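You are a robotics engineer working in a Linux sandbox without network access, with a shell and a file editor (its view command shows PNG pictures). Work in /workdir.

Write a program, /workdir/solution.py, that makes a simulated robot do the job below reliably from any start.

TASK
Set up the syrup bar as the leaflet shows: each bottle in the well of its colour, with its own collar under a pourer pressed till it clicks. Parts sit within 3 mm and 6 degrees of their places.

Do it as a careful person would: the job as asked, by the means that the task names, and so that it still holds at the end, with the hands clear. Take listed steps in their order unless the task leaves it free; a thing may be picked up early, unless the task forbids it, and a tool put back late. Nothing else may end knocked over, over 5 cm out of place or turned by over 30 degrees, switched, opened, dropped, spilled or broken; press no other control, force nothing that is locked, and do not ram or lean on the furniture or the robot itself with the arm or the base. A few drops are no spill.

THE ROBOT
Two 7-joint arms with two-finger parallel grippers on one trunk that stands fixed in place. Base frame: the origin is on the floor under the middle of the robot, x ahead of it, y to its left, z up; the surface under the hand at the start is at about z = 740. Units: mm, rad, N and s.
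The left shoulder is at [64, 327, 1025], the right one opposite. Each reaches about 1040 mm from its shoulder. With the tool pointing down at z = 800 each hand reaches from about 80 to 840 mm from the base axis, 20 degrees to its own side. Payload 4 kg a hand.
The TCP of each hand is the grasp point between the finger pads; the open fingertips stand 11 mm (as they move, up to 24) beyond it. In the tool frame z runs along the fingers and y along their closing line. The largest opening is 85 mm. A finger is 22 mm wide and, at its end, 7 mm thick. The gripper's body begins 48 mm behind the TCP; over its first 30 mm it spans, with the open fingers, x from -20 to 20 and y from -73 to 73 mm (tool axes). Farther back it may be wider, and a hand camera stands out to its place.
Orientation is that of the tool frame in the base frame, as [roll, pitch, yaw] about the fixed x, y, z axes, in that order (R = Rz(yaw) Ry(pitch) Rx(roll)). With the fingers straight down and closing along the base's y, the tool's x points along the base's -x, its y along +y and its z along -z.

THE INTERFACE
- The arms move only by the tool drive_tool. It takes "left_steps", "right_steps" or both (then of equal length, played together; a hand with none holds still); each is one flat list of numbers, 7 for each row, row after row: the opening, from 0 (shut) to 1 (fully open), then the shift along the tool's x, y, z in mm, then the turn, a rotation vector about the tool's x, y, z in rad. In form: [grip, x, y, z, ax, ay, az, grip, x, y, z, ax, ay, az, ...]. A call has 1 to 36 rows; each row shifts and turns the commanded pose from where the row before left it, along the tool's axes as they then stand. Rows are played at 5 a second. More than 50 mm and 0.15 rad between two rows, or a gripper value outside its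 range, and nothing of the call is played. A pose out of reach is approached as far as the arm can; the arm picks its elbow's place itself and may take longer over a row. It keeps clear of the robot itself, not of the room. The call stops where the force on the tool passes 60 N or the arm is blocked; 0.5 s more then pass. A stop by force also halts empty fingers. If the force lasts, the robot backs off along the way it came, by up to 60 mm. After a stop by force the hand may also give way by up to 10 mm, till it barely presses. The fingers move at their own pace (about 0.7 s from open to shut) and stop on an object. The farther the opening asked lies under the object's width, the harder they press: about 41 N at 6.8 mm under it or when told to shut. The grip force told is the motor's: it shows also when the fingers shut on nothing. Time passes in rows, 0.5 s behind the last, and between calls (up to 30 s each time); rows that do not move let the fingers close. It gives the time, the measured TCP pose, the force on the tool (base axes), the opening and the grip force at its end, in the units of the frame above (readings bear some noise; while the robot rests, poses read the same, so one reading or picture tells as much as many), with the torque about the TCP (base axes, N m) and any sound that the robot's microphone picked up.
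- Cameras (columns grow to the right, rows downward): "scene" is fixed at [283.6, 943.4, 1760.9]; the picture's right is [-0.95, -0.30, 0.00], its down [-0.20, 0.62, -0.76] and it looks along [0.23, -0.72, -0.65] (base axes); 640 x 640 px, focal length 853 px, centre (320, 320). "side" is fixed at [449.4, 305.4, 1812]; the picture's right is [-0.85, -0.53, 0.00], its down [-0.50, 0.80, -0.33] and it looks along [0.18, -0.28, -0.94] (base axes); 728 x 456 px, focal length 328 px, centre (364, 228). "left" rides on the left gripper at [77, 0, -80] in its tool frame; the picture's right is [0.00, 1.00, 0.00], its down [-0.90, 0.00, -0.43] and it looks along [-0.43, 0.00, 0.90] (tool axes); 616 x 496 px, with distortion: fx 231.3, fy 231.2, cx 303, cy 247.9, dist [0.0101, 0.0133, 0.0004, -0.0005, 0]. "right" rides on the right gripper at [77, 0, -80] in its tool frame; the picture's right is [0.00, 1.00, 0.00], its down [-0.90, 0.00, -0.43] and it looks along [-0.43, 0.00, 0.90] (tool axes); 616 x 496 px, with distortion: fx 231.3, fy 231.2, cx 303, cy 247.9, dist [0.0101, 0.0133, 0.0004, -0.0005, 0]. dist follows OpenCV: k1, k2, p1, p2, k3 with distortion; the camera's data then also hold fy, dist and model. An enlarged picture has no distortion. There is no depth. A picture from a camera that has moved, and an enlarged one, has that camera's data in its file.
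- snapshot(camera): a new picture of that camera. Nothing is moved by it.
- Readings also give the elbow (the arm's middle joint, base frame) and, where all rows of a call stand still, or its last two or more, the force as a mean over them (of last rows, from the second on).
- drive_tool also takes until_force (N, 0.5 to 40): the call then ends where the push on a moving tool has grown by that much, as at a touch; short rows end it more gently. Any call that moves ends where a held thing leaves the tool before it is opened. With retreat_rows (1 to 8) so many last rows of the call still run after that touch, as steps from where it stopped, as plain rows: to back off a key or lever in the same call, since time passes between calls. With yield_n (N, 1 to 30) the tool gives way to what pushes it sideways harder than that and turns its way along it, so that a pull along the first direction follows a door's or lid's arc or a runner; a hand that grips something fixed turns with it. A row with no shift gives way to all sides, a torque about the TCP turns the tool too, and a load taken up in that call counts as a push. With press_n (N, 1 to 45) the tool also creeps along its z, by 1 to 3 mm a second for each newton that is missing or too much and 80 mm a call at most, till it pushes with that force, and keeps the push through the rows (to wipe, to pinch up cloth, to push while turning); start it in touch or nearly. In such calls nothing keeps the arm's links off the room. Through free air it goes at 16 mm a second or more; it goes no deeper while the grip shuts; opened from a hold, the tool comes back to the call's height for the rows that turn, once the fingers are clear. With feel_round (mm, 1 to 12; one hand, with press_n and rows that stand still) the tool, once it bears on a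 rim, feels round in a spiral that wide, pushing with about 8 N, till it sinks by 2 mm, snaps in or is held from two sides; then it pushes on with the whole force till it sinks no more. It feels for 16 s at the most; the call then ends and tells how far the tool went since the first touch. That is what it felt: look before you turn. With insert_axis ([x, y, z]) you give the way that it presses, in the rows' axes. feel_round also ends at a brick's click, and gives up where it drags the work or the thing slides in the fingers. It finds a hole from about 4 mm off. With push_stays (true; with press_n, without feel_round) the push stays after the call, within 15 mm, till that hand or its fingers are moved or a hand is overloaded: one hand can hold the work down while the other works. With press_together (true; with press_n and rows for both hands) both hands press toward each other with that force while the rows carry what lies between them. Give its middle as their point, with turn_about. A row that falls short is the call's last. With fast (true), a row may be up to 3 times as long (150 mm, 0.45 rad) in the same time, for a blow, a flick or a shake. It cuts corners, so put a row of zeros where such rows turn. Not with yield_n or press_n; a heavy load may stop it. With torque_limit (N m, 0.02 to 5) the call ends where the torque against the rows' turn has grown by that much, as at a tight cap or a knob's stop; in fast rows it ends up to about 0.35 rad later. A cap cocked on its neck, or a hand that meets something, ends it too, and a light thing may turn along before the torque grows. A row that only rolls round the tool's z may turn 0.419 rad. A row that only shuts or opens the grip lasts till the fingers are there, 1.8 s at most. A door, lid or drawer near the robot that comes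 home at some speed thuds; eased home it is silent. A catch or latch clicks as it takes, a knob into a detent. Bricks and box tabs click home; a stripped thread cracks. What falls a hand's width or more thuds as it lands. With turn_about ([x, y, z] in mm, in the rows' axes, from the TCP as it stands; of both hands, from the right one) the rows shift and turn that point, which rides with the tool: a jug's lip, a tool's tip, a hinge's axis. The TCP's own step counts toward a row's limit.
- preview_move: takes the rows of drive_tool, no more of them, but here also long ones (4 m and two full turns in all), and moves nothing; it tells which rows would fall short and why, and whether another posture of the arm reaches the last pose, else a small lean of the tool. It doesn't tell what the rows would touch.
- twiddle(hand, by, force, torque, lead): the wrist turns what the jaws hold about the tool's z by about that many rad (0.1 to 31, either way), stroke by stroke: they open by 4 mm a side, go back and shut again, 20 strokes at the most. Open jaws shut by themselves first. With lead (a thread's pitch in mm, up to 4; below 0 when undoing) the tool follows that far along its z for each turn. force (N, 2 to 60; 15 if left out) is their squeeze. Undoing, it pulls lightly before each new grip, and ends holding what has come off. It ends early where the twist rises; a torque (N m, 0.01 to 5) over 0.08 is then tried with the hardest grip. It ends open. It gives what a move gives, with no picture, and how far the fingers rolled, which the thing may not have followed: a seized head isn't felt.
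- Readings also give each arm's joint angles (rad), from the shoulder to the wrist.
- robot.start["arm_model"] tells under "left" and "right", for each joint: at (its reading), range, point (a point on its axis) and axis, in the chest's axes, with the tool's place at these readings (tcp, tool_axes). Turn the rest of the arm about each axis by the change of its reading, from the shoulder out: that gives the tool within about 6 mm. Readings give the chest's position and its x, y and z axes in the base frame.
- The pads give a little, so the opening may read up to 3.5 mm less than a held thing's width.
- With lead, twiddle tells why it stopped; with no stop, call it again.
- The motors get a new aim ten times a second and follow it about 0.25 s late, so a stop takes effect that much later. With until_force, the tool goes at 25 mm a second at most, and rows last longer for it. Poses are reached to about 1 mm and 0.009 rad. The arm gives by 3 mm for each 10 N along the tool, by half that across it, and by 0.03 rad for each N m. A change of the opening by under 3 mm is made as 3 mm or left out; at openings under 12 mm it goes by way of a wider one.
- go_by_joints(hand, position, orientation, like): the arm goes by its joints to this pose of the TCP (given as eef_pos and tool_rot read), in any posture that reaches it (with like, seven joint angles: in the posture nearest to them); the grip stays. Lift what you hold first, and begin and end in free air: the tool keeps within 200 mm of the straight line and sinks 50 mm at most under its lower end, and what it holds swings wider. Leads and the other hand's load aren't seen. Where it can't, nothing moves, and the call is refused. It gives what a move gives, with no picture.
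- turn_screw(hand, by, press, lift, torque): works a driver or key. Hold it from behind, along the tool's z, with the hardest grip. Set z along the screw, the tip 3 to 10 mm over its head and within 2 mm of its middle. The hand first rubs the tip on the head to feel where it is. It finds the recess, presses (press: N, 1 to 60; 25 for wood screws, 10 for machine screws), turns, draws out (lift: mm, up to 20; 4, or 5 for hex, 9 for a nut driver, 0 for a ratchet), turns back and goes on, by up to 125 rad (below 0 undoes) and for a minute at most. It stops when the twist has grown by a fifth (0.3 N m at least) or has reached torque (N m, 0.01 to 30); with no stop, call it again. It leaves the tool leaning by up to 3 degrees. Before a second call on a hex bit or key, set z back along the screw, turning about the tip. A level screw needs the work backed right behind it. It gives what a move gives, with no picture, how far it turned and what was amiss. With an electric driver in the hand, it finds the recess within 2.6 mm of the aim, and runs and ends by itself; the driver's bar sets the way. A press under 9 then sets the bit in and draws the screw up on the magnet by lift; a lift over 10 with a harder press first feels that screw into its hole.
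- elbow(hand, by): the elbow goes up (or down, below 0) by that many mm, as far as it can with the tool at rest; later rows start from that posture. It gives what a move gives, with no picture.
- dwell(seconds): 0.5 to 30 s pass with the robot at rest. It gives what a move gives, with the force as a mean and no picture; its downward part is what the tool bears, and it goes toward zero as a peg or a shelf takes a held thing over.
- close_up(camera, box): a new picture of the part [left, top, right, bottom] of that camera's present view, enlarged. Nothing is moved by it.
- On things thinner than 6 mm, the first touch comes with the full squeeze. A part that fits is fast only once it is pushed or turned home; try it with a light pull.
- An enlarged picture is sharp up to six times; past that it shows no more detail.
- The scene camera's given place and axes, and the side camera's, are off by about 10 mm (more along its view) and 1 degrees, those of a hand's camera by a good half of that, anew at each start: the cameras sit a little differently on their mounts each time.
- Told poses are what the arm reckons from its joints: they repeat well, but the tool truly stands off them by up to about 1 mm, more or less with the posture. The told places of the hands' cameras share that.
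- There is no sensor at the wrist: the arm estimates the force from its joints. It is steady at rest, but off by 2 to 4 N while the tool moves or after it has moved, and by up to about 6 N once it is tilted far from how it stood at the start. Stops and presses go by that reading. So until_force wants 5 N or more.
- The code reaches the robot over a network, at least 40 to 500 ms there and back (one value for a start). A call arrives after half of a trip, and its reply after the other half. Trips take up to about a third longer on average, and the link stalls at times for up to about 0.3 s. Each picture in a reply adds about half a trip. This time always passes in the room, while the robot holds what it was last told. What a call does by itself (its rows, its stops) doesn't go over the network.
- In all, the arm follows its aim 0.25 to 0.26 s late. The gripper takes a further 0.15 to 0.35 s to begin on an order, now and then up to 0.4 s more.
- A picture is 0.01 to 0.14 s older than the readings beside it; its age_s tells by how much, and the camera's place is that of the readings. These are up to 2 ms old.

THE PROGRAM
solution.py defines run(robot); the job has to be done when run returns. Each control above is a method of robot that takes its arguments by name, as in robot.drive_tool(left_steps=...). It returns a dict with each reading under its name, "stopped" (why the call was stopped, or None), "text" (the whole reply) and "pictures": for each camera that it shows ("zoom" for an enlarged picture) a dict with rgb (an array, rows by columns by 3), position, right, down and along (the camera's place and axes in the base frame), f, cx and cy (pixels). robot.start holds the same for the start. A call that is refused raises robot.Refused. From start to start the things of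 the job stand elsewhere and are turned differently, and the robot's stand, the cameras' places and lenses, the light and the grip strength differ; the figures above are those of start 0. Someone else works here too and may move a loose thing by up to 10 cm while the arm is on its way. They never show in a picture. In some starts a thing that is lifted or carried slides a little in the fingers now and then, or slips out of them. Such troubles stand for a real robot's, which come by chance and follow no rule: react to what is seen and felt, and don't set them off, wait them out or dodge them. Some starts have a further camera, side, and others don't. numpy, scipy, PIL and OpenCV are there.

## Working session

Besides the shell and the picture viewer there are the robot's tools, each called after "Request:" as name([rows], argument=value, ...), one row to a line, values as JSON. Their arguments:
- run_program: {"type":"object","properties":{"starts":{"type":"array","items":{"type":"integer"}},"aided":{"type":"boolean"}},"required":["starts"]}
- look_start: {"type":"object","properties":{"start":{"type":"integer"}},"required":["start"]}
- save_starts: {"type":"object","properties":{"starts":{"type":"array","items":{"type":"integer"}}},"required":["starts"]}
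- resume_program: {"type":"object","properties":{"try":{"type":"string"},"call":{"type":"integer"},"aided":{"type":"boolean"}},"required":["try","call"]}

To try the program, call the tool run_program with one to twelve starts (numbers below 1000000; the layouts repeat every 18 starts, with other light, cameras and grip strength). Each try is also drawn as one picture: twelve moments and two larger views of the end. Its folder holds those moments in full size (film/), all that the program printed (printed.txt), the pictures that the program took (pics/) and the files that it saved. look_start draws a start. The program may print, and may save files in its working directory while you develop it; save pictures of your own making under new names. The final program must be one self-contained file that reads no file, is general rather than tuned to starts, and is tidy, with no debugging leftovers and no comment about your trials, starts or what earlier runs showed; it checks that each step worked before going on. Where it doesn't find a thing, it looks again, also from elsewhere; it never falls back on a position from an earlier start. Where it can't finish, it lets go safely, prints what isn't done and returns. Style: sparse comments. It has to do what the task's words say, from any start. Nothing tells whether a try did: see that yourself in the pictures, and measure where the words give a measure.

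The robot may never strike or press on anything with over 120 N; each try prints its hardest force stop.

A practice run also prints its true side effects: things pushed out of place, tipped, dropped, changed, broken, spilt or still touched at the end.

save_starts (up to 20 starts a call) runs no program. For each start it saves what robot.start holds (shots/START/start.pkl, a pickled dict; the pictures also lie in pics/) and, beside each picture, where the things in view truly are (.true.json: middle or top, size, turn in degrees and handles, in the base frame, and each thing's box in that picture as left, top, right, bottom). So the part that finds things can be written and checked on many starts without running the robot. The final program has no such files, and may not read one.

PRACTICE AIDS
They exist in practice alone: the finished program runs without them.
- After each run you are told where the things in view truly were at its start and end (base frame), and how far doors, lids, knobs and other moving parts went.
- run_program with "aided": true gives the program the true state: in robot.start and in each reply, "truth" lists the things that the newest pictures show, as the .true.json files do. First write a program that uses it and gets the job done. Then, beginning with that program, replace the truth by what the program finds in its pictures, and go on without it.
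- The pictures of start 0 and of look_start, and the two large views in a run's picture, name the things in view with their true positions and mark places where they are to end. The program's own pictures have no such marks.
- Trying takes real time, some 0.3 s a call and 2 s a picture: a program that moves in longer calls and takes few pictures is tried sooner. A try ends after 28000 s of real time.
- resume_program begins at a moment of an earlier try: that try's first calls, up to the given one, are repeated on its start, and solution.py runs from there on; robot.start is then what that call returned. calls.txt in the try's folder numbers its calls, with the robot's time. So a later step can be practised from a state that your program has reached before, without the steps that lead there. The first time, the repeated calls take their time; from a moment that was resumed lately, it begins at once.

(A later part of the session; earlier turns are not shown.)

```bash
cd /workdir; python3 - <<'E'
import pickle,glob,json,numpy as np
from scipy.spatial.transform import Rotation as Rot
for n in sorted(int(f.split('/')[1]) for f in glob.glob('shots/*')):
    s=pickle.load(open(f'shots/{n}/start.pkl','rb')); o=f'{n} '
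    for h in('left','right'):
        d=s['pictures'][h]; R=Rot.from_euler('xyz',s[h+'_tool_rot']).as_matrix(); c=R.T@(d['position']-s[h+'_eef_pos']); a=R.T@d['along']; r=R.T@d['right']
        o+=f"| {c.round(0)} {np.degrees(np.arctan2(-a[0],a[2])):.1f} {r.round(2)} f{d['f']:.0f} {d['rgb'].shape[:2]} "
    t=json.load(open(f'shots/{n}/pics/000_scene.true.json'))['things'][0]
    if n in(0,1,5,12,13,14,15,16,17) or n>17: print(o,len(s['pictures']),t['name'][:8],t['centre'],s['chest position'][2])
E
```

```text
0 | [ 76.  -0. -80.] 25.5 [-0.  1. -0.] f231 (496, 616) | [ 77.   0. -79.] 25.6 [ 0.  1. -0.] f231 (496, 616)  4 red syru [592.0, 401.0, 814.0] 1024.7
1 | [ 76.  -0. -80.] 25.5 [-0.  1.  0.] f231 (496, 616) | [ 77.   0. -79.] 25.5 [-0.  1. -0.] f231 (496, 616)  4 red syru [622.0, 385.0, 814.0] 1024.7
5 | [ 77.   1. -80.] 25.6 [-0.  1. -0.] f231 (496, 616) | [ 77.   0. -79.] 25.6 [-0.  1. -0.] f231 (496, 616)  4 red syru [678.0, 412.0, 814.0] 1024.9
12 | [ 76.   1. -80.] 25.5 [ 0.  1. -0.] f231 (496, 616) | [ 77.   0. -79.] 25.6 [0. 1. 0.] f231 (496, 616)  4 red syru [633.0, 311.0, 814.0] 1025.0
13 | [ 78.  -1. -80.] 25.5 [ 0.  1. -0.] f231 (496, 616) | [ 77.  -0. -79.] 25.6 [ 0.  1. -0.] f231 (496, 616)  4 red syru [702.0, 270.0, 814.0] 1024.8
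14 | [ 77.   1. -80.] 25.6 [-0.  1. -0.] f231 (496, 616) | [ 77.  -0. -79.] 25.5 [0. 1. 0.] f231 (496, 616)  4 red syru [423.0, 109.0, 814.0] 1024.8
15 | [ 76.   1. -80.] 25.4 [ 0.  1. -0.] f231 (496, 616) | [ 77.   0. -79.] 25.5 [ 0.  1. -0.] f231 (496, 616)  4 red syru [584.0, 285.0, 814.0] 1024.9
16 | [ 77.  -2. -81.] 25.5 [0. 1. 0.] f231 (496, 616) | [ 77.  -1. -79.] 25.4 [0. 1. 0.] f231 (496, 616)  4 red syru [471.0, 224.0, 814.0] 1024.8
17 | [ 76.   1. -81.] 25.4 [0. 1. 0.] f231 (496, 616) | [ 77.   0. -79.] 25.5 [-0.  1. -0.] f231 (496, 616)  4 red syru [638.0, 376.0, 814.0] 1024.8
18 | [ 77.  -1. -80.] 25.6 [-0.  1.  0.] f231 (496, 616) | [ 76.  -1. -79.] 25.6 [0. 1. 0.] f231 (496, 616)  4 red syru [592.0, 401.0, 814.0] 1025.0
19 | [ 78.  -1. -80.] 25.5 [-0.  1.  0.] f231 (496, 616) | [ 77.  -1. -79.] 25.5 [-0.  1.  0.] f231 (496, 616)  4 red syru [622.0, 385.0, 814.0] 1024.9
20 | [ 78.  -1. -81.] 25.5 [0. 1. 0.] f231 (496, 616) | [ 77.  -0. -79.] 25.5 [0. 1. 0.] f231 (496, 616)  4 red syru [766.0, 213.0, 814.0] 1024.9
21 | [ 76.  -0. -80.] 25.5 [ 0.  1. -0.] f231 (496, 616) | [ 76.   0. -79.] 25.6 [ 0.  1. -0.] f231 (496, 616)  4 red syru [575.0, 104.0, 814.0] 1024.7
22 | [ 78.  -1. -80.] 25.6 [ 0.  1. -0.] f231 (496, 616) | [ 77.  -0. -79.] 25.6 [ 0.  1. -0.] f231 (496, 616)  4 red syru [801.0, 293.0, 814.0] 1024.7
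23 | [ 77.  -2. -80.] 25.6 [ 0.  1. -0.] f231 (496, 616) | [ 76.  -0. -79.] 25.5 [-0.  1.  0.] f231 (496, 616)  4 red syru [678.0, 412.0, 814.0] 1024.7
24 | [ 79.  -0. -80.] 25.4 [-0.  1. -0.] f231 (496, 616) | [ 77.  -0. -79.] 25.4 [-0.  1. -0.] f231 (496, 616)  4 red syru [729.0, 435.0, 814.0] 1025.0
25 | [ 76.   1. -80.] 25.4 [-0.  1.  0.] f231 (496, 616) | [ 77.   0. -79.] 25.5 [-0.  1. -0.] f231 (496, 616)  4 red syru [458.0, 11.0, 814.0] 1024.9
26 | [ 77.   1. -80.] 25.5 [ 0.  1. -0.] f231 (496, 616) | [ 77.   0. -79.] 25.5 [0. 1. 0.] f231 (496, 616)  4 red syru [723.0, 260.0, 814.0] 1024.9
27 | [ 76.   1. -80.] 25.5 [ 0.  1. -0.] f231 (496, 616) | [ 79.   0. -78.] 25.6 [ 0.  1. -0.] f231 (496, 616)  4 red syru [639.0, 340.0, 814.0] 1024.8
1000 | [ 77.  -1. -80.] 25.6 [ 0.  1. -0.] f231 (496, 616) | [ 77.  -0. -79.] 25.5 [-0.  1.  0.] f231 (496, 616)  4 red syru [559.0, 303.0, 814.0] 1024.8
1001 | [ 78.   1. -80.] 25.4 [ 0.  1. -0.] f231 (496, 616) | [ 77.   0. -79.] 25.4 [ 0.  1. -0.] f231 (496, 616)  4 red syru [509.0, 148.0, 814.0] 1024.5
5002 | [ 76.  -0. -81.] 25.5 [-0.  1. -0.] f231 (496, 616) | [ 77.  -0. -79.] 25.5 [-0.  1. -0.] f231 (496, 616)  4 red syru [471.0, 224.0, 814.0] 1024.9
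77003 | [ 76.  -1. -81.] 25.4 [-0.  1.  0.] f231 (496, 616) | [ 76.  -0. -79.] 25.4 [ 0.  1. -0.] f231 (496, 616)  4 red syru [638.0, 376.0, 814.0] 1024.9
123456 | [ 76.  -1. -80.] 25.4 [-0.  1. -0.] f231 (496, 616) | [ 76.  -0. -79.] 25.3 [ 0.  1. -0.] f231 (496, 616)  4 red syru [633.0, 311.0, 814.0] 1024.8
999999 | [ 76.  -1. -80.] 25.6 [-0.  1.  0.] f231 (496, 616) | [ 76.   0. -79.] 25.6 [ 0.  1. -0.] f231 (496, 616)  4 red syru [639.0, 340.0, 814.0] 1024.8
```

```bash
cd /workdir; ls; ls dev runs shots | head -100; cat dev/ex.py; cat solution.py
```

```text
dev
pics
runs
shots
show.py
solution.py
start0
v
dev:
__pycache__
ex.py
g.py
g2.py
m.py
rackfit.py

runs:
002_start3
003_start0
004_start0
005_start0
006_start0
006_start1
006_start2
006_start3
006_start4
006_start5
006_start6
006_start7
006_start8
007_start10
007_start11
007_start12
007_start13
007_start14
007_start15
007_start16
007_start17
007_start9

shots:
0
1
10
1000
1001
11
12
123456
13
14
15
16
17
18
19
2
20
21
22
23
24
25
26
27
3
4
5
5002
6
7
77003
8
9
999999
import numpy as np, time, pickle, os
from scipy.spatial.transform import Rotation as Rot
def ori(a,t):
    a,t=np.radians([a,t]); h=np.array([np.cos(a),np.sin(a),0]); Z=np.array([0,0,1.])
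    x=h*np.cos(t)+Z*np.sin(t); z=h*np.sin(t)-Z*np.cos(t)
    return np.c_[x,np.cross(z,x),z]
class X:
    def __init__(s,robot):
        s.robot=robot; s.r=robot.start; s.g={'left':1,'right':1}; s.n=0; s.az={}
        for h in s.g:
            p,R=s.pose(h); a=np.degrees(np.arctan2(R[0,1],-R[1,1])); q7=s.r[h+'_joint angles'][6]
            if abs(a)>150: a=(a%360) if q7>0 else (a%360)-360
            s.az[h]=a
    def pose(s,h):
        return np.array(s.r[h+'_eef_pos']), Rot.from_euler('xyz',s.r[h+'_tool_rot']).as_matrix()
    def call(s,name,**k):
        s.n+=1; r=getattr(s.robot,name)(**k)
        if 'clock' in r: s.r=r
        return r
    def go(s,h,p,a=None,t=None,g=None,step=45,hold=1,**k):
        p0,R0=s.pose(h); p=np.array(p,float)
        if g is not None: s.g[h]=g
        a0=np.degrees(np.arctan2(R0[0,1],-R0[1,1])); a0+=360*round((s.az[h]-a0)/360)
        hh=np.array([np.cos(np.radians(a0)),np.sin(np.radians(a0)),0]); t0=np.degrees(np.arctan2(R0[:,2]@hh,-R0[2,2]))
        a=a0 if a is None else a; t=t0 if t is None else t
        n=int(max(1,np.ceil(np.linalg.norm(p-p0)/step),np.ceil(np.hypot(a-a0,t-t0)/7.5)))
        rows=[];P,R=p0,R0
        for i in range(1,n+1):
            u=i/n; P1=p0+(p-p0)*u; R1=ori(a0+(a-a0)*u,t0+(t-t0)*u)
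            rows.append([s.g[h],*(R.T@(P1-P)),*Rot.from_matrix(R.T@R1).as_rotvec()]); P,R=P1,R1
        rows+=[[s.g[h],0,0,0,0,0,0]]*hold
        for i in range(0,len(rows),36):
            r=s.call('drive_tool',**{h+'_steps':[float(x) for w in rows[i:i+36] for x in w]},**k)
        s.az[h]=a
        q,Q=s.pose(h)
        print(s.n,h,np.round(p,1),round(a,1),round(t,1),'err',np.round(q-p,1),np.round(Rot.from_matrix(ori(a,t).T@Q).as_rotvec(),3),r['stopped'],r[h+'_joint angles'],'F',r[h+'_contact_force'],'gap',r[h+'_finger_gap'],r[h+'_grasp_force'],s.extra(r))
        return r
    def extra(s,r):
        return [l for l in r['text'].split('\n') if not any(l.startswith(a) for a in('clock','left_','right_','chest','left joints','right joints'))]
    def grip(s,h,g):
        s.g[h]=g; r=s.call('drive_tool',**{h+'_steps':[g,0,0,0,0,0,0]*2})
        print(s.n,'grip',g,r[h+'_finger_gap'],r[h+'_grasp_force'],r[h+'_eef_pos'],r[h+'_contact_force'],s.extra(r))
    def snap(s,c):
        r=s.call('snapshot',camera=c); print(s.n,'snap',c); return r['pictures'][c]
    def zoom(s,c,P,size):
        if c in s.g:
            p,R=s.pose(c); C=p+R@[77,0,-80]; M=np.array([R@[0,1,0],R@[-.902,0,-.432],R@[-.432,0,.902]]); f,cx,cy,W,H=231.3,303,248,616,496
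        else:
            d=s.robot.start['pictures'][c]; C=d['position']; M=np.array([d['right'],d['down'],d['along']]); f,cx,cy=d['f'],d['cx'],d['cy']; H,W=d['rgb'].shape[:2]
        v=M@(np.array(P)-C); u=v[:2]/v[2]*f+[cx,cy]; w=max(size*f/v[2]/2,W/12); hh=w*H/W
        u=np.clip(u,[w,hh],[W-w,H-hh])
        r=s.call('close_up',camera=c,box=[int(u[0]-w),int(u[1]-hh),int(u[0]+w),int(u[1]+hh)]); print(s.n,'zoom',c,P,r['text'])
        return r['pictures']['zoom']
import sys; sys.path.insert(0,'/workdir/dev')
from ex import *
def run(robot):
    sys.stdout=open("log.txt","w"); x=X(robot); out=[]; t0=time.time()
    def wide(h):
        d=x.call('close_up',camera=h,box=[0,0,616,496])['pictures']['zoom']; out.append((h,'wide',d,x.r))
    for h,s in(('left',1),('right',-1)):
        x.go(h,[*x.pose(h)[0][:2],1110])
        r=x.call('go_by_joints',hand=h,position=[420,380*s,1090],orientation=list(Rot.from_matrix(ori(0,10)).as_euler('xyz')),like=[0,.2,0,1.7,0,.9,0]); x.az[h]=0
    for h,s in(('left',1),('right',-1)):
        wide(h)
        x.go(h,[690,420*s,1060],10*s,22); wide(h)
        x.go(h,[450,70*s-20,1060],-25*s,12); wide(h)
        x.go(h,[720,-50+130*s,1020],-20*s,28); wide(h)
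        for p,a,t in[([640,-50+110*s,990],-100*s,20),([620,-50+60*s,990],70*s,8),([660,-50+60*s,980],-55*s,42)]:
            x.go(h,p,a,t); wide(h); out.append((h,'zoom',x.zoom(h,[680,-50+40*s,775],380),x.r))
        x.go(h,[430,480*s,1130],20*s,10)
    pickle.dump(out,open('survey.pkl','wb')); print('real',time.time()-t0)
    sys.stdout.flush()
```

```bash
cd /workdir; cat dev/rackfit.py; cat dev/m.py; cat show.py; cat shots/0/pics/*scene.true.json | head -c 3500
```

```text
import json,glob,numpy as np,cv2,sys
from PIL import Image
from scipy.spatial.transform import Rotation as Rot
from scipy.optimize import least_squares
from scipy.ndimage import map_coordinates, gaussian_filter1d
class V:
    def __init__(s,f):
        d=json.load(open(f[:-4]+'.json')); s.rgb=np.array(Image.open(f).convert('RGB')); s.f=d['f']; s.c=np.array([d['cx'],d['cy']])-.5
        if 'dist' in d:
            K=np.array([[d['f'],0,s.c[0]],[0,d['fy'],s.c[1]],[0,0,1]]); K2=K.copy(); K2[1,1]=d['f']; s.rgb=cv2.undistort(s.rgb,K,np.array(d['dist']),None,K2)
        s.C=np.array(d['position']); s.M=Rot.from_matrix([d['right'],d['down'],d['along']]).as_matrix(); s.name=f
    def fr(s,m): return s.C+m[:3]@s.M, Rot.from_rotvec(m[3:]).as_matrix()@s.M
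    def pr(s,P,m):
        C,M=s.fr(m); q=(P-C)@M.T; return q[...,:2]/q[...,2:]*s.f+s.c
    def bp(s,uv,z,m):
        C,M=s.fr(m); r=np.r_[(np.array(uv)-s.c)/s.f,1]@M; return C+r*(z-C[2])/r[2]
def model(g):
    x,y,a,z,pitch,r,hx,hy,hr,x0,x1,L=g
    t=np.linspace(0,2*np.pi,40,endpoint=False); u=np.c_[np.cos(t),np.sin(t)]
    P=[];N=[]
    for i in range(6): P.append(u*r+[0,(2.5-i)*pitch]); N.append(u)
    for s in(1,-1): P.append(u[::2]*hr+[hx,s*hy]); N.append(u[::2])
    k=np.linspace(-.97,.97,40); P.append(np.c_[k*0+x1,k*L]); N.append(np.tile([-1,0],(40,1)))
    P.append(np.c_[k*0+x0,k*L]); N.append(np.tile([1,0],(40,1)))
    k=np.linspace(.05,.95,14)
    for s in(1,-1): P.append(np.c_[x0+(x1-x0)*k,k*0+s*L]); N.append(np.tile([0,-s],(14,1)))
    P=np.vstack(P);N=np.vstack(N); R=np.array([[np.cos(a),-np.sin(a)],[np.sin(a),np.cos(a)]])
    return np.c_[P@R.T+[x,y],np.full(len(P),z)],np.c_[N@R.T,np.zeros(len(P))]
if __name__=='__main__':
    vs=[V(glob.glob(f'/workdir/runs/004_start0/pics/{n:03d}_*.png')[0]) for n in (10,16,28,34,41,47,53,59,60,58,52)]
    m=np.zeros(6)
    v=vs[-2]
    for uv in[(194,217),(259,240),(325,264),(392,287),(462,313),(537,340),(246,179),(514,272),(179,142),(133,259),(602,285)]: print(v.bp(uv,772,m).round(1))
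    a=v.bp((194,217),772,m);b=v.bp((537,340),772,m)
    g=np.array([*(a+b)[:2]/2,np.arctan2(-(a-b)[0],(a-b)[1]),772,70,26,52,142,7.5,-58,70,215])
    for w in(8,6,4,3,2,1.5,1):
        obs=[]
        for v in vs:
            P,N=model(g); T=np.cross(N,[0,0,1.]); u=v.pr(P,m); t=v.pr(P+T*.1,m)-u; n=np.c_[t[:,1],-t[:,0]]; n/=np.linalg.norm(n,axis=1)[:,None]
            d=((v.pr(P+N*.1,m)-u)*n).sum(1); n*=np.sign(d)[:,None]; sc=v.f/np.linalg.norm(P-v.C,axis=1); W=int(max(3,w*np.median(sc)))
            f=v.rgb.astype(float); F=f[...,1]-f[...,0]*.8
            k=np.arange(-W-2,W+2.1,.5); S=u[:,None]+n[:,None]*k[:,None]
            I=map_coordinates(F,[S[...,1],S[...,0]],order=1,cval=np.nan); G=gaussian_filter1d(I,2,axis=1,order=1); G[:,:4]=0;G[:,-4:]=0
            ok=np.isfinite(G).all(1); G=np.nan_to_num(G); j=G.argmax(1).clip(1,len(k)-2); i=np.arange(len(j)); y0,y1,y2=G[i,j-1],G[i,j],G[i,j+1]
            ok&=(y1>2)&(I[i,np.minimum(j+5,len(k)-1)]>45); e=k[j]+.5*.5*(y0-y2)/(y0-2*y1+y2-1e-9)
            obs.append((ok,u+n*e[:,None],n,sc))
        def res(p):
            P,_=model(p[:12]); return np.concatenate([(((v.pr(P,p[12:])-e)*n).sum(1)/sc)[ok] for v,(ok,e,n,sc) in zip(vs,obs)])
        s=least_squares(res,np.r_[g,m],loss='cauchy',f_scale=w/4,x_scale='jac'); g,m=s.x[:12],s.x[12:]
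        print(w,len(s.fun),np.median(abs(s.fun)).round(3),g.round(2),m[:3].round(2),np.degrees(m[3:]).round(2))
    for v,(ok,e,n,sc) in zip(vs,obs):
        P,_=model(g); s=least_squares(lambda d:(((v.pr(P+np.r_[d,0],m)-e)*n).sum(1)/sc)[ok],[0,0.],loss='cauchy',f_scale=.2)
        print(v.name[-12:],ok.sum(),s.x.round(2),np.median(abs(s.fun)).round(3))
#!/usr/bin/env python3
"""montage: m.py run cols width n1 n2 ... -> v/m.png"""
import sys,glob
from PIL import Image,ImageDraw
run=glob.glob(f'/workdir/runs/{int(sys.argv[1]):03d}_*')[0]; cols=int(sys.argv[2]); w=int(sys.argv[3])
fs=[]
for n in sys.argv[4:]:
    if '-' in n:
        a,b=map(int,n.split('-')); fs+=[f for i in range(a,b+1) for f in glob.glob(f'{run}/pics/{i:03d}_*.png')]
    else: fs+=glob.glob(f'{run}/pics/{int(n):03d}_*.png')
ims=[Image.open(f).convert('RGB') for f in fs]; ims=[i.resize((w,int(i.height*w/i.width)),Image.LANCZOS) if i.width!=w else i for i in ims]
h=max(i.height for i in ims); M=Image.new('RGB',(cols*w,h*((len(ims)+cols-1)//cols)))
for k,(i,f) in enumerate(zip(ims,fs)):
    ImageDraw.Draw(i).text((3,3),f.split('/')[-1],fill=(255,255,0)); M.paste(i,(k%cols*w,k//cols*h))
M.save('/workdir/v/m.png'); print(M.size)
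import pickle,sys,json,glob
import numpy as np
for n in range(18):
    s=pickle.load(open(f'shots/{n}/start.pkl','rb'))
    th={}
    for f in glob.glob(f'shots/{n}/pics/*.true.json'):
        for t in json.load(open(f))['things']:
            th[(t['name'],tuple(t['centre']))]=t
    print('---',n,list(s['pictures']),s['left_eef_pos'],s['right_eef_pos'],s['chest position'],'z',set(t['foot_top_z'][0] for t in th.values()), 'f',s['pictures']['left']['f'],s['pictures']['right']['f'], s['pictures']['left']['rgb'].shape,s['left_joint angles'],s['right_joint angles'])
    out=[]
    for k in sorted(th,key=lambda k:(k[0].split()[-1],k[0])):
        t=th[k]; nm=t['name'].split()
        out.append(f"{nm[0][:2]}{nm[-1][:2].upper()}({t['centre'][0]:.0f},{t['centre'][1]:.0f}"+(f",{t['yaw']:.0f}" if nm[-1] in('sign','pourer') else '')+')')
    print(' '.join(out))
{"time_s": 0.0, "things": [{"name": "red syrup bottle", "centre": [592.0, 401.0, 814.0], "size": [50.0, 50.0, 148.0], "yaw": 172.0, "tilt": 0, "foot_top_z": [740.0, 888.0], "box": [195, 522, 239, 611]}, {"name": "red collar", "centre": [406.0, -26.0, 746.0], "size": [36.0, 36.0, 12.0], "yaw": -107.0, "tilt": 0, "foot_top_z": [740.0, 752.0], "box": [419, 393, 442, 414]}, {"name": "yellow syrup bottle", "centre": [726.0, 210.0, 814.0], "size": [50.0, 50.0, 148.0], "yaw": -117.0, "tilt": 0, "foot_top_z": [740.0, 888.0], "box": [166, 389, 206, 474]}, {"name": "yellow collar", "centre": [513.0, 179.0, 746.0], "size": [36.0, 36.0, 12.0], "yaw": -40.0, "tilt": 0, "foot_top_z": [740.0, 752.0], "box": [317, 470, 342, 485]}, {"name": "green syrup bottle", "centre": [682.0, 332.0, 814.0], "size": [50.0, 50.0, 148.0], "yaw": -12.0, "tilt": 0, "foot_top_z": [740.0, 888.0], "box": [156, 461, 199, 548]}, {"name": "green collar", "centre":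 [544.0, 64.0, 746.0], "size": [36.0, 36.0, 12.0], "yaw": 39.0, "tilt": 0, "foot_top_z": [740.0, 752.0], "box": [322, 411, 345, 432]}, {"name": "purple syrup bottle", "centre": [598.0, 209.0, 814.0], "size": [50.0, 50.0, 148.0], "yaw": -128.0, "tilt": 0, "foot_top_z": [740.0, 888.0], "box": [249, 411, 286, 496]}, {"name": "purple collar", "centre": [428.0, -114.0, 746.0], "size": [36.0, 36.0, 12.0], "yaw": 27.0, "tilt": 0, "foot_top_z": [740.0, 752.0], "box": [420, 355, 441, 375]}, {"name": "blue syrup bottle", "centre": [485.0, 279.0, 814.0], "size": [50.0, 50.0, 148.0], "yaw": 131.0, "tilt": 0, "foot_top_z": [740.0, 888.0], "box": [308, 470, 346, 557]}, {"name": "blue collar", "centre": [395.0, -188.0, 746.0], "size": [36.0, 36.0, 12.0], "yaw": -6.0, "tilt": 0, "foot_top_z": [740.0, 752.0], "box": [447, 332, 468, 351]}, {"name": "white straw cup", "centre": [382.0, -409.0, 800.0], "size": [50.0, 50.0, 120.0], "yaw": 101.0, "tilt": 0, "foot_top_z": [740.0, 860.0], "box": [486, 217, 506, 225]}, {"name": "sign post", "centre": [696.0, -419.0, 844.0], "size": [14.0, 14.0, 208.0], "yaw": -99.0, "tilt": 0, "foot_top_z": [740.0, 948.0], "box": [332, 148, 341, 229]}, {"name": "sign post", "centre": [761.0, -429.0, 844.0], "size": [14.0, 14.0, 208.0], "yaw": -99.0, "tilt": 0, "foot_top_z": [740.0, 948.0], "box": [303, 139, 310, 220]}, {"name": "pink sign", "centre": [595.0, -324.0, 765.0], "size": [312.0, 28.0, 50.0], "yaw": 179.0, "tilt": 0, "foot_top_z": [740.0, 790.0], "box": [292, 237, 447, 298]}, {"name": "black pourer", "centre": [526.0, -8.0, 756.0], "size": [32.0, 32.0, 48.0], "yaw": -109.0, "tilt": 90, "foot_top_z": [740.0, 772.0], "box": [341, 380, 367, 406]}, {"name": "black pourer", "centre": [797.0, 91.0, 756.0], "size": [32.0, 32.0, 48.0], "yaw": -11.0, "tilt": 90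, "foot_top_z": [740.0, 772.0], "box": [167, 383, 198, 402]}]}
```

View /workdir/start0/pics/000_scene.png

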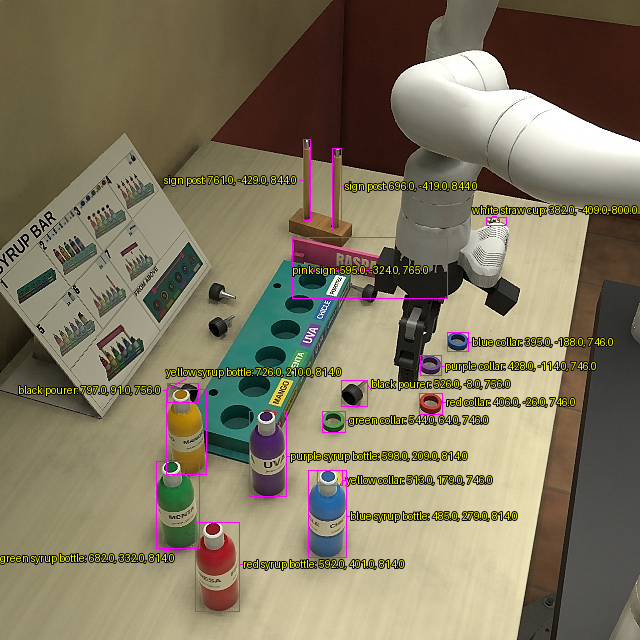

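```bash
cd /workdir; cat > dev/sv.py <<'E'
import pickle,glob,sys,numpy as np
from PIL import Image,ImageDraw
def load(n):
    return pickle.load(open(glob.glob(f'/workdir/runs/00[67]_start{n}/survey.pkl')[0],'rb'))
if __name__=='__main__':
    n=int(sys.argv[1]); d=load(n); idx=[int(a) for a in sys.argv[3:]]; cols=int(sys.argv[2])
    M=Image.new('RGB',(616*cols,500*((len(idx)+cols-1)//cols)))
    for k,i in enumerate(idx):
        im=Image.fromarray(d[i][2]['rgb']); ImageDraw.Draw(im).text((3,3),f'{i} {d[i][0]} f{d[i][2]["f"]:.1f}',fill=(255,255,0)); M.paste(im,(k%cols*616,k//cols*500))
    M.save('/workdir/v/m.png')
E
python3 - <<'E'
import sys; sys.path.insert(0,'/workdir/dev')
from sv import *
for n in range(18):
    d=load(n); s=pickle.load(open(f'/workdir/shots/{n}/start.pkl','rb'))
    out=[]
    for h,i in (('left',0),('right',10)):
        p=d[i][2]; q=s['pictures'][h]
        out.append((h,p['rgb'].shape[:2],round(p['f'],1),round(p['cx'],1),round(p['cy'],1),'|',q['rgb'].shape[:2],q['f'],q.get('fy'),q['cx'],q['cy'],q.get('dist')))
    print(n,*out[0]); print('  ',*out[1])
print(s['pictures']['left'].keys())
E
python3 dev/sv.py 0 3 0 1 2 3 10 11
```

```text
0 left (500, 616) 239.6 305.7 250.4 | (496, 616) 231.3 231.2 303.0 247.9 [ 0.0101  0.0133  0.0004 -0.0005  0.    ]
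   right (500, 616) 239.6 305.7 250.4 | (496, 616) 231.3 231.2 303.0 247.9 [ 0.0101  0.0133  0.0004 -0.0005  0.    ]
1 left (500, 616) 239.6 305.7 250.4 | (496, 616) 231.3 231.2 303.0 247.9 [ 0.0101  0.0133  0.0004 -0.0005  0.    ]
   right (500, 616) 239.6 305.7 250.4 | (496, 616) 231.3 231.2 303.0 247.9 [ 0.0101  0.0133  0.0004 -0.0005  0.    ]
2 left (500, 616) 239.6 305.7 250.4 | (496, 616) 231.3 231.2 303.0 247.9 [ 0.0101  0.0133  0.0004 -0.0005  0.    ]
   right (500, 616) 239.6 305.7 250.4 | (496, 616) 231.3 231.2 303.0 247.9 [ 0.0101  0.0133  0.0004 -0.0005  0.    ]
3 left (500, 616) 239.6 305.7 250.4 | (496, 616) 231.3 231.2 303.0 247.9 [ 0.0101  0.0133  0.0004 -0.0005  0.    ]
   right (500, 616) 239.6 305.7 250.4 | (496, 616) 231.3 231.2 303.0 247.9 [ 0.0101  0.0133  0.0004 -0.0005  0.    ]
4 left (500, 616) 239.6 305.7 250.4 | (496, 616) 231.3 231.2 303.0 247.9 [ 0.0101  0.0133  0.0004 -0.0005  0.    ]
   right (500, 616) 239.6 305.7 250.4 | (496, 616) 231.3 231.2 303.0 247.9 [ 0.0101  0.0133  0.0004 -0.0005  0.    ]
5 left (500, 616) 239.6 305.7 250.4 | (496, 616) 231.3 231.2 303.0 247.9 [ 0.0101  0.0133  0.0004 -0.0005  0.    ]
   right (500, 616) 239.6 305.7 250.4 | (496, 616) 231.3 231.2 303.0 247.9 [ 0.0101  0.0133  0.0004 -0.0005  0.    ]
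6 left (500, 616) 239.6 305.7 250.4 | (496, 616) 231.3 231.2 303.0 247.9 [ 0.0101  0.0133  0.0004 -0.0005  0.    ]
   right (500, 616) 239.6 305.7 250.4 | (496, 616) 231.3 231.2 303.0 247.9 [ 0.0101  0.0133  0.0004 -0.0005  0.    ]
7 left (500, 616) 239.6 305.7 250.4 | (496, 616) 231.3 231.2 303.0 247.9 [ 0.0101  0.0133  0.0004 -0.0005  0.    ]
   right (500, 616) 239.6 305.7 250.4 | (496, 616) 231.3 231.2 303.0 247.9 [ 0.0101  0.0133  0.0004 -0.0005  0.    ]
8 left (500, 616) 239.6 305.7 250.4 | (496, 616) 231.3 231.2 303.0 247.9 [ 0.0101  0.0133  0.0004 -0.0005  0.    ]
   right (500, 616) 239.6 305.7 250.4 | (496, 616) 231.3 231.2 303.0 247.9 [ 0.0101  0.0133  0.0004 -0.0005  0.    ]
9 left (500, 616) 239.6 305.7 250.4 | (496, 616) 231.3 231.2 303.0 247.9 [ 0.0101  0.0133  0.0004 -0.0005  0.    ]
   right (500, 616) 239.6 305.7 250.4 | (496, 616) 231.3 231.2 303.0 247.9 [ 0.0101  0.0133  0.0004 -0.0005  0.    ]
10 left (500, 616) 239.6 305.7 250.4 | (496, 616) 231.3 231.2 303.0 247.9 [ 0.0101  0.0133  0.0004 -0.0005  0.    ]
   right (500, 616) 239.6 305.7 250.4 | (496, 616) 231.3 231.2 303.0 247.9 [ 0.0101  0.0133  0.0004 -0.0005  0.    ]
11 left (500, 616) 239.6 305.7 250.4 | (496, 616) 231.3 231.2 303.0 247.9 [ 0.0101  0.0133  0.0004 -0.0005  0.    ]
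   right (500, 616) 239.6 305.7 250.4 | (496, 616) 231.3 231.2 303.0 247.9 [ 0.0101  0.0133  0.0004 -0.0005  0.    ]
12 left (500, 616) 239.6 305.7 250.4 | (496, 616) 231.3 231.2 303.0 247.9 [ 0.0101  0.0133  0.0004 -0.0005  0.    ]
   right (500, 616) 239.6 305.7 250.4 | (496, 616) 231.3 231.2 303.0 247.9 [ 0.0101  0.0133  0.0004 -0.0005  0.    ]
13 left (500, 616) 239.6 305.7 250.4 | (496, 616) 231.3 231.2 303.0 247.9 [ 0.0101  0.0133  0.0004 -0.0005  0.    ]
   right (500, 616) 239.6 305.7 250.4 | (496, 616) 231.3 231.2 303.0 247.9 [ 0.0101  0.0133  0.0004 -0.0005  0.    ]
14 left (500, 616) 239.6 305.7 250.4 | (496, 616) 231.3 231.2 303.0 247.9 [ 0.0101  0.0133  0.0004 -0.0005  0.    ]
   right (500, 616) 239.6 305.7 250.4 | (496, 616) 231.3 231.2 303.0 247.9 [ 0.0101  0.0133  0.0004 -0.0005  0.    ]
15 left (500, 616) 239.6 305.7 250.4 | (496, 616) 231.3 231.2 303.0 247.9 [ 0.0101  0.0133  0.0004 -0.0005  0.    ]
   right (500, 616) 239.6 305.7 250.4 | (496, 616) 231.3 231.2 303.0 247.9 [ 0.0101  0.0133  0.0004 -0.0005  0.    ]
16 left (500, 616) 239.6 305.7 250.4 | (496, 616) 231.3 231.2 303.0 247.9 [ 0.0101  0.0133  0.0004 -0.0005  0.    ]
   right (500, 616) 239.6 305.7 250.4 | (496, 616) 231.3 231.2 303.0 247.9 [ 0.0101  0.0133  0.0004 -0.0005  0.    ]
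17 left (500, 616) 239.6 305.7 250.4 | (496, 616) 231.3 231.2 303.0 247.9 [ 0.0101  0.0133  0.0004 -0.0005  0.    ]
   right (500, 616) 239.6 305.7 250.4 | (496, 616) 231.3 231.2 303.0 247.9 [ 0.0101  0.0133  0.0004 -0.0005  0.    ]
dict_keys(['position', 'right', 'down', 'along', 'f', 'cx', 'cy', 'fy', 'dist', 'model', 'age_s', 'rgb'])
```

View /workdir/v/m.png

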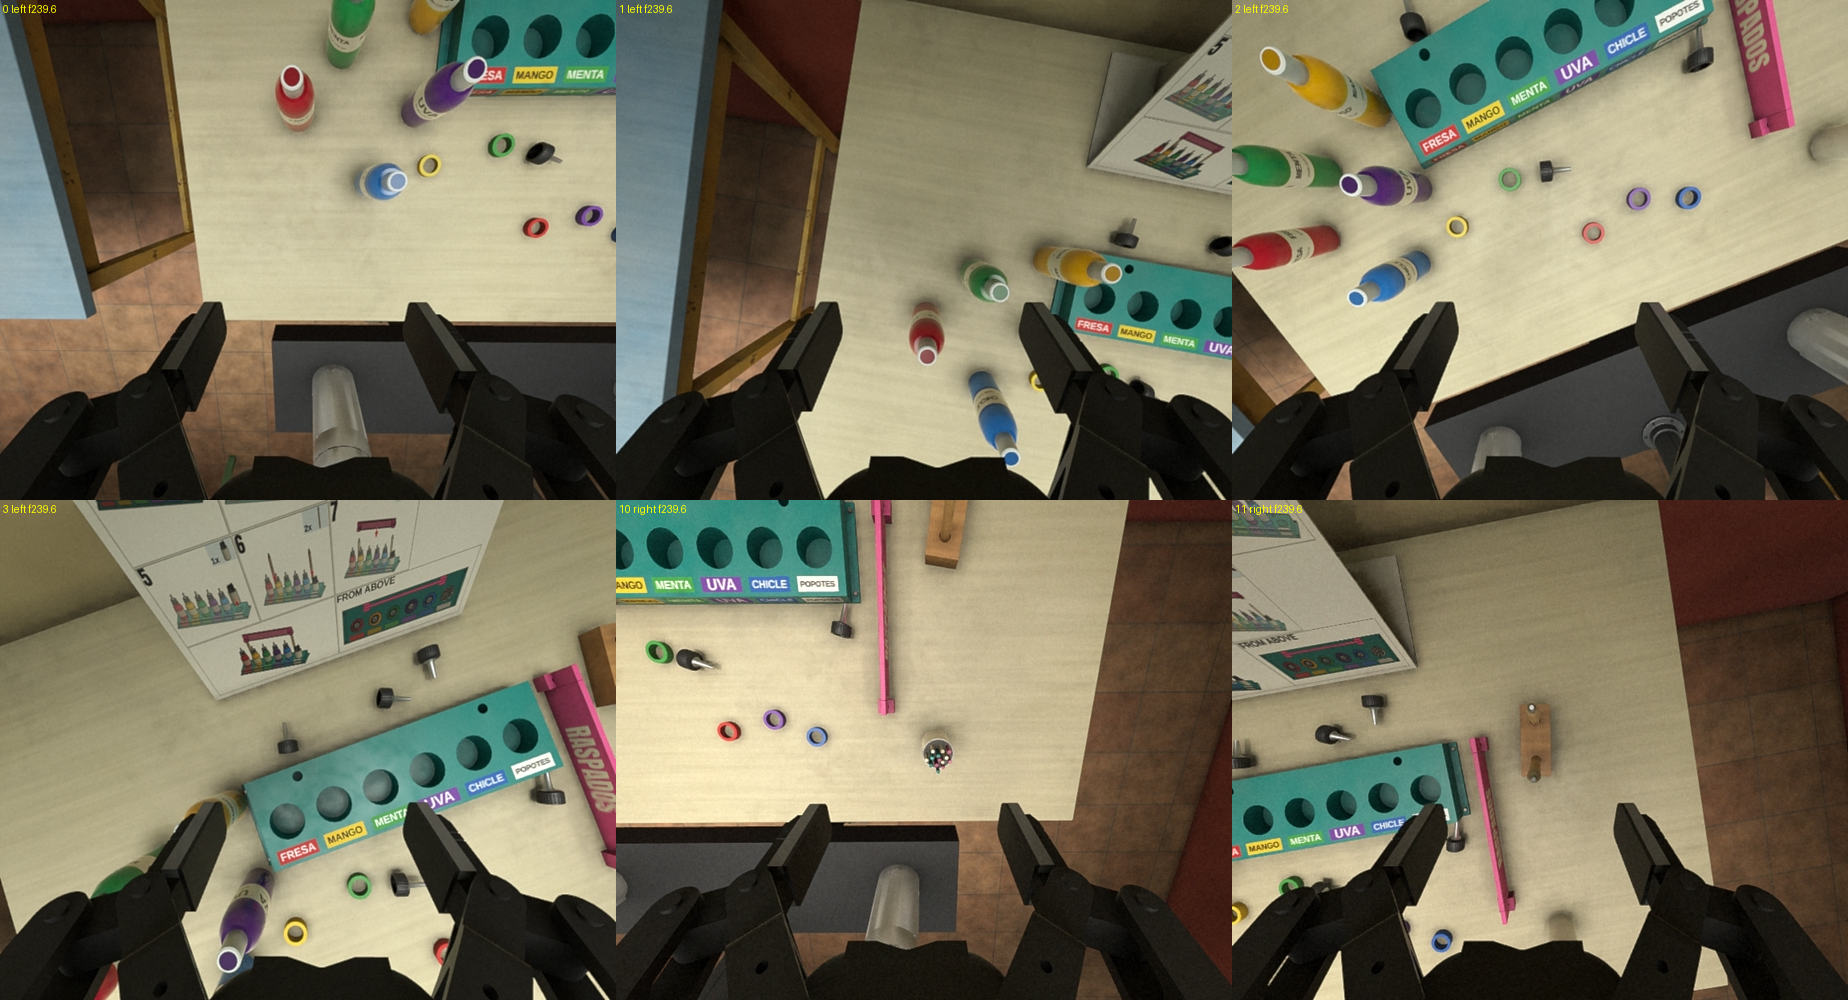

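```bash
cd /workdir; python3 - <<'E'
import sys; sys.path.insert(0,'/workdir/dev')
from sv import *
M=Image.new('RGB',(6*308,6*250))
for n in range(18):
    d=load(n)
    for k,i in enumerate((0,10)):
        im=Image.fromarray(d[i][2]['rgb']).resize((308,250),Image.LANCZOS); ImageDraw.Draw(im).text((3,3),f'{n} {d[i][0]}',fill=(255,255,0))
        j=2*n+k; M.paste(im,(j%6*308,j//6*250))
M.save('v/m.png')
E
```

```text
(no output)
```

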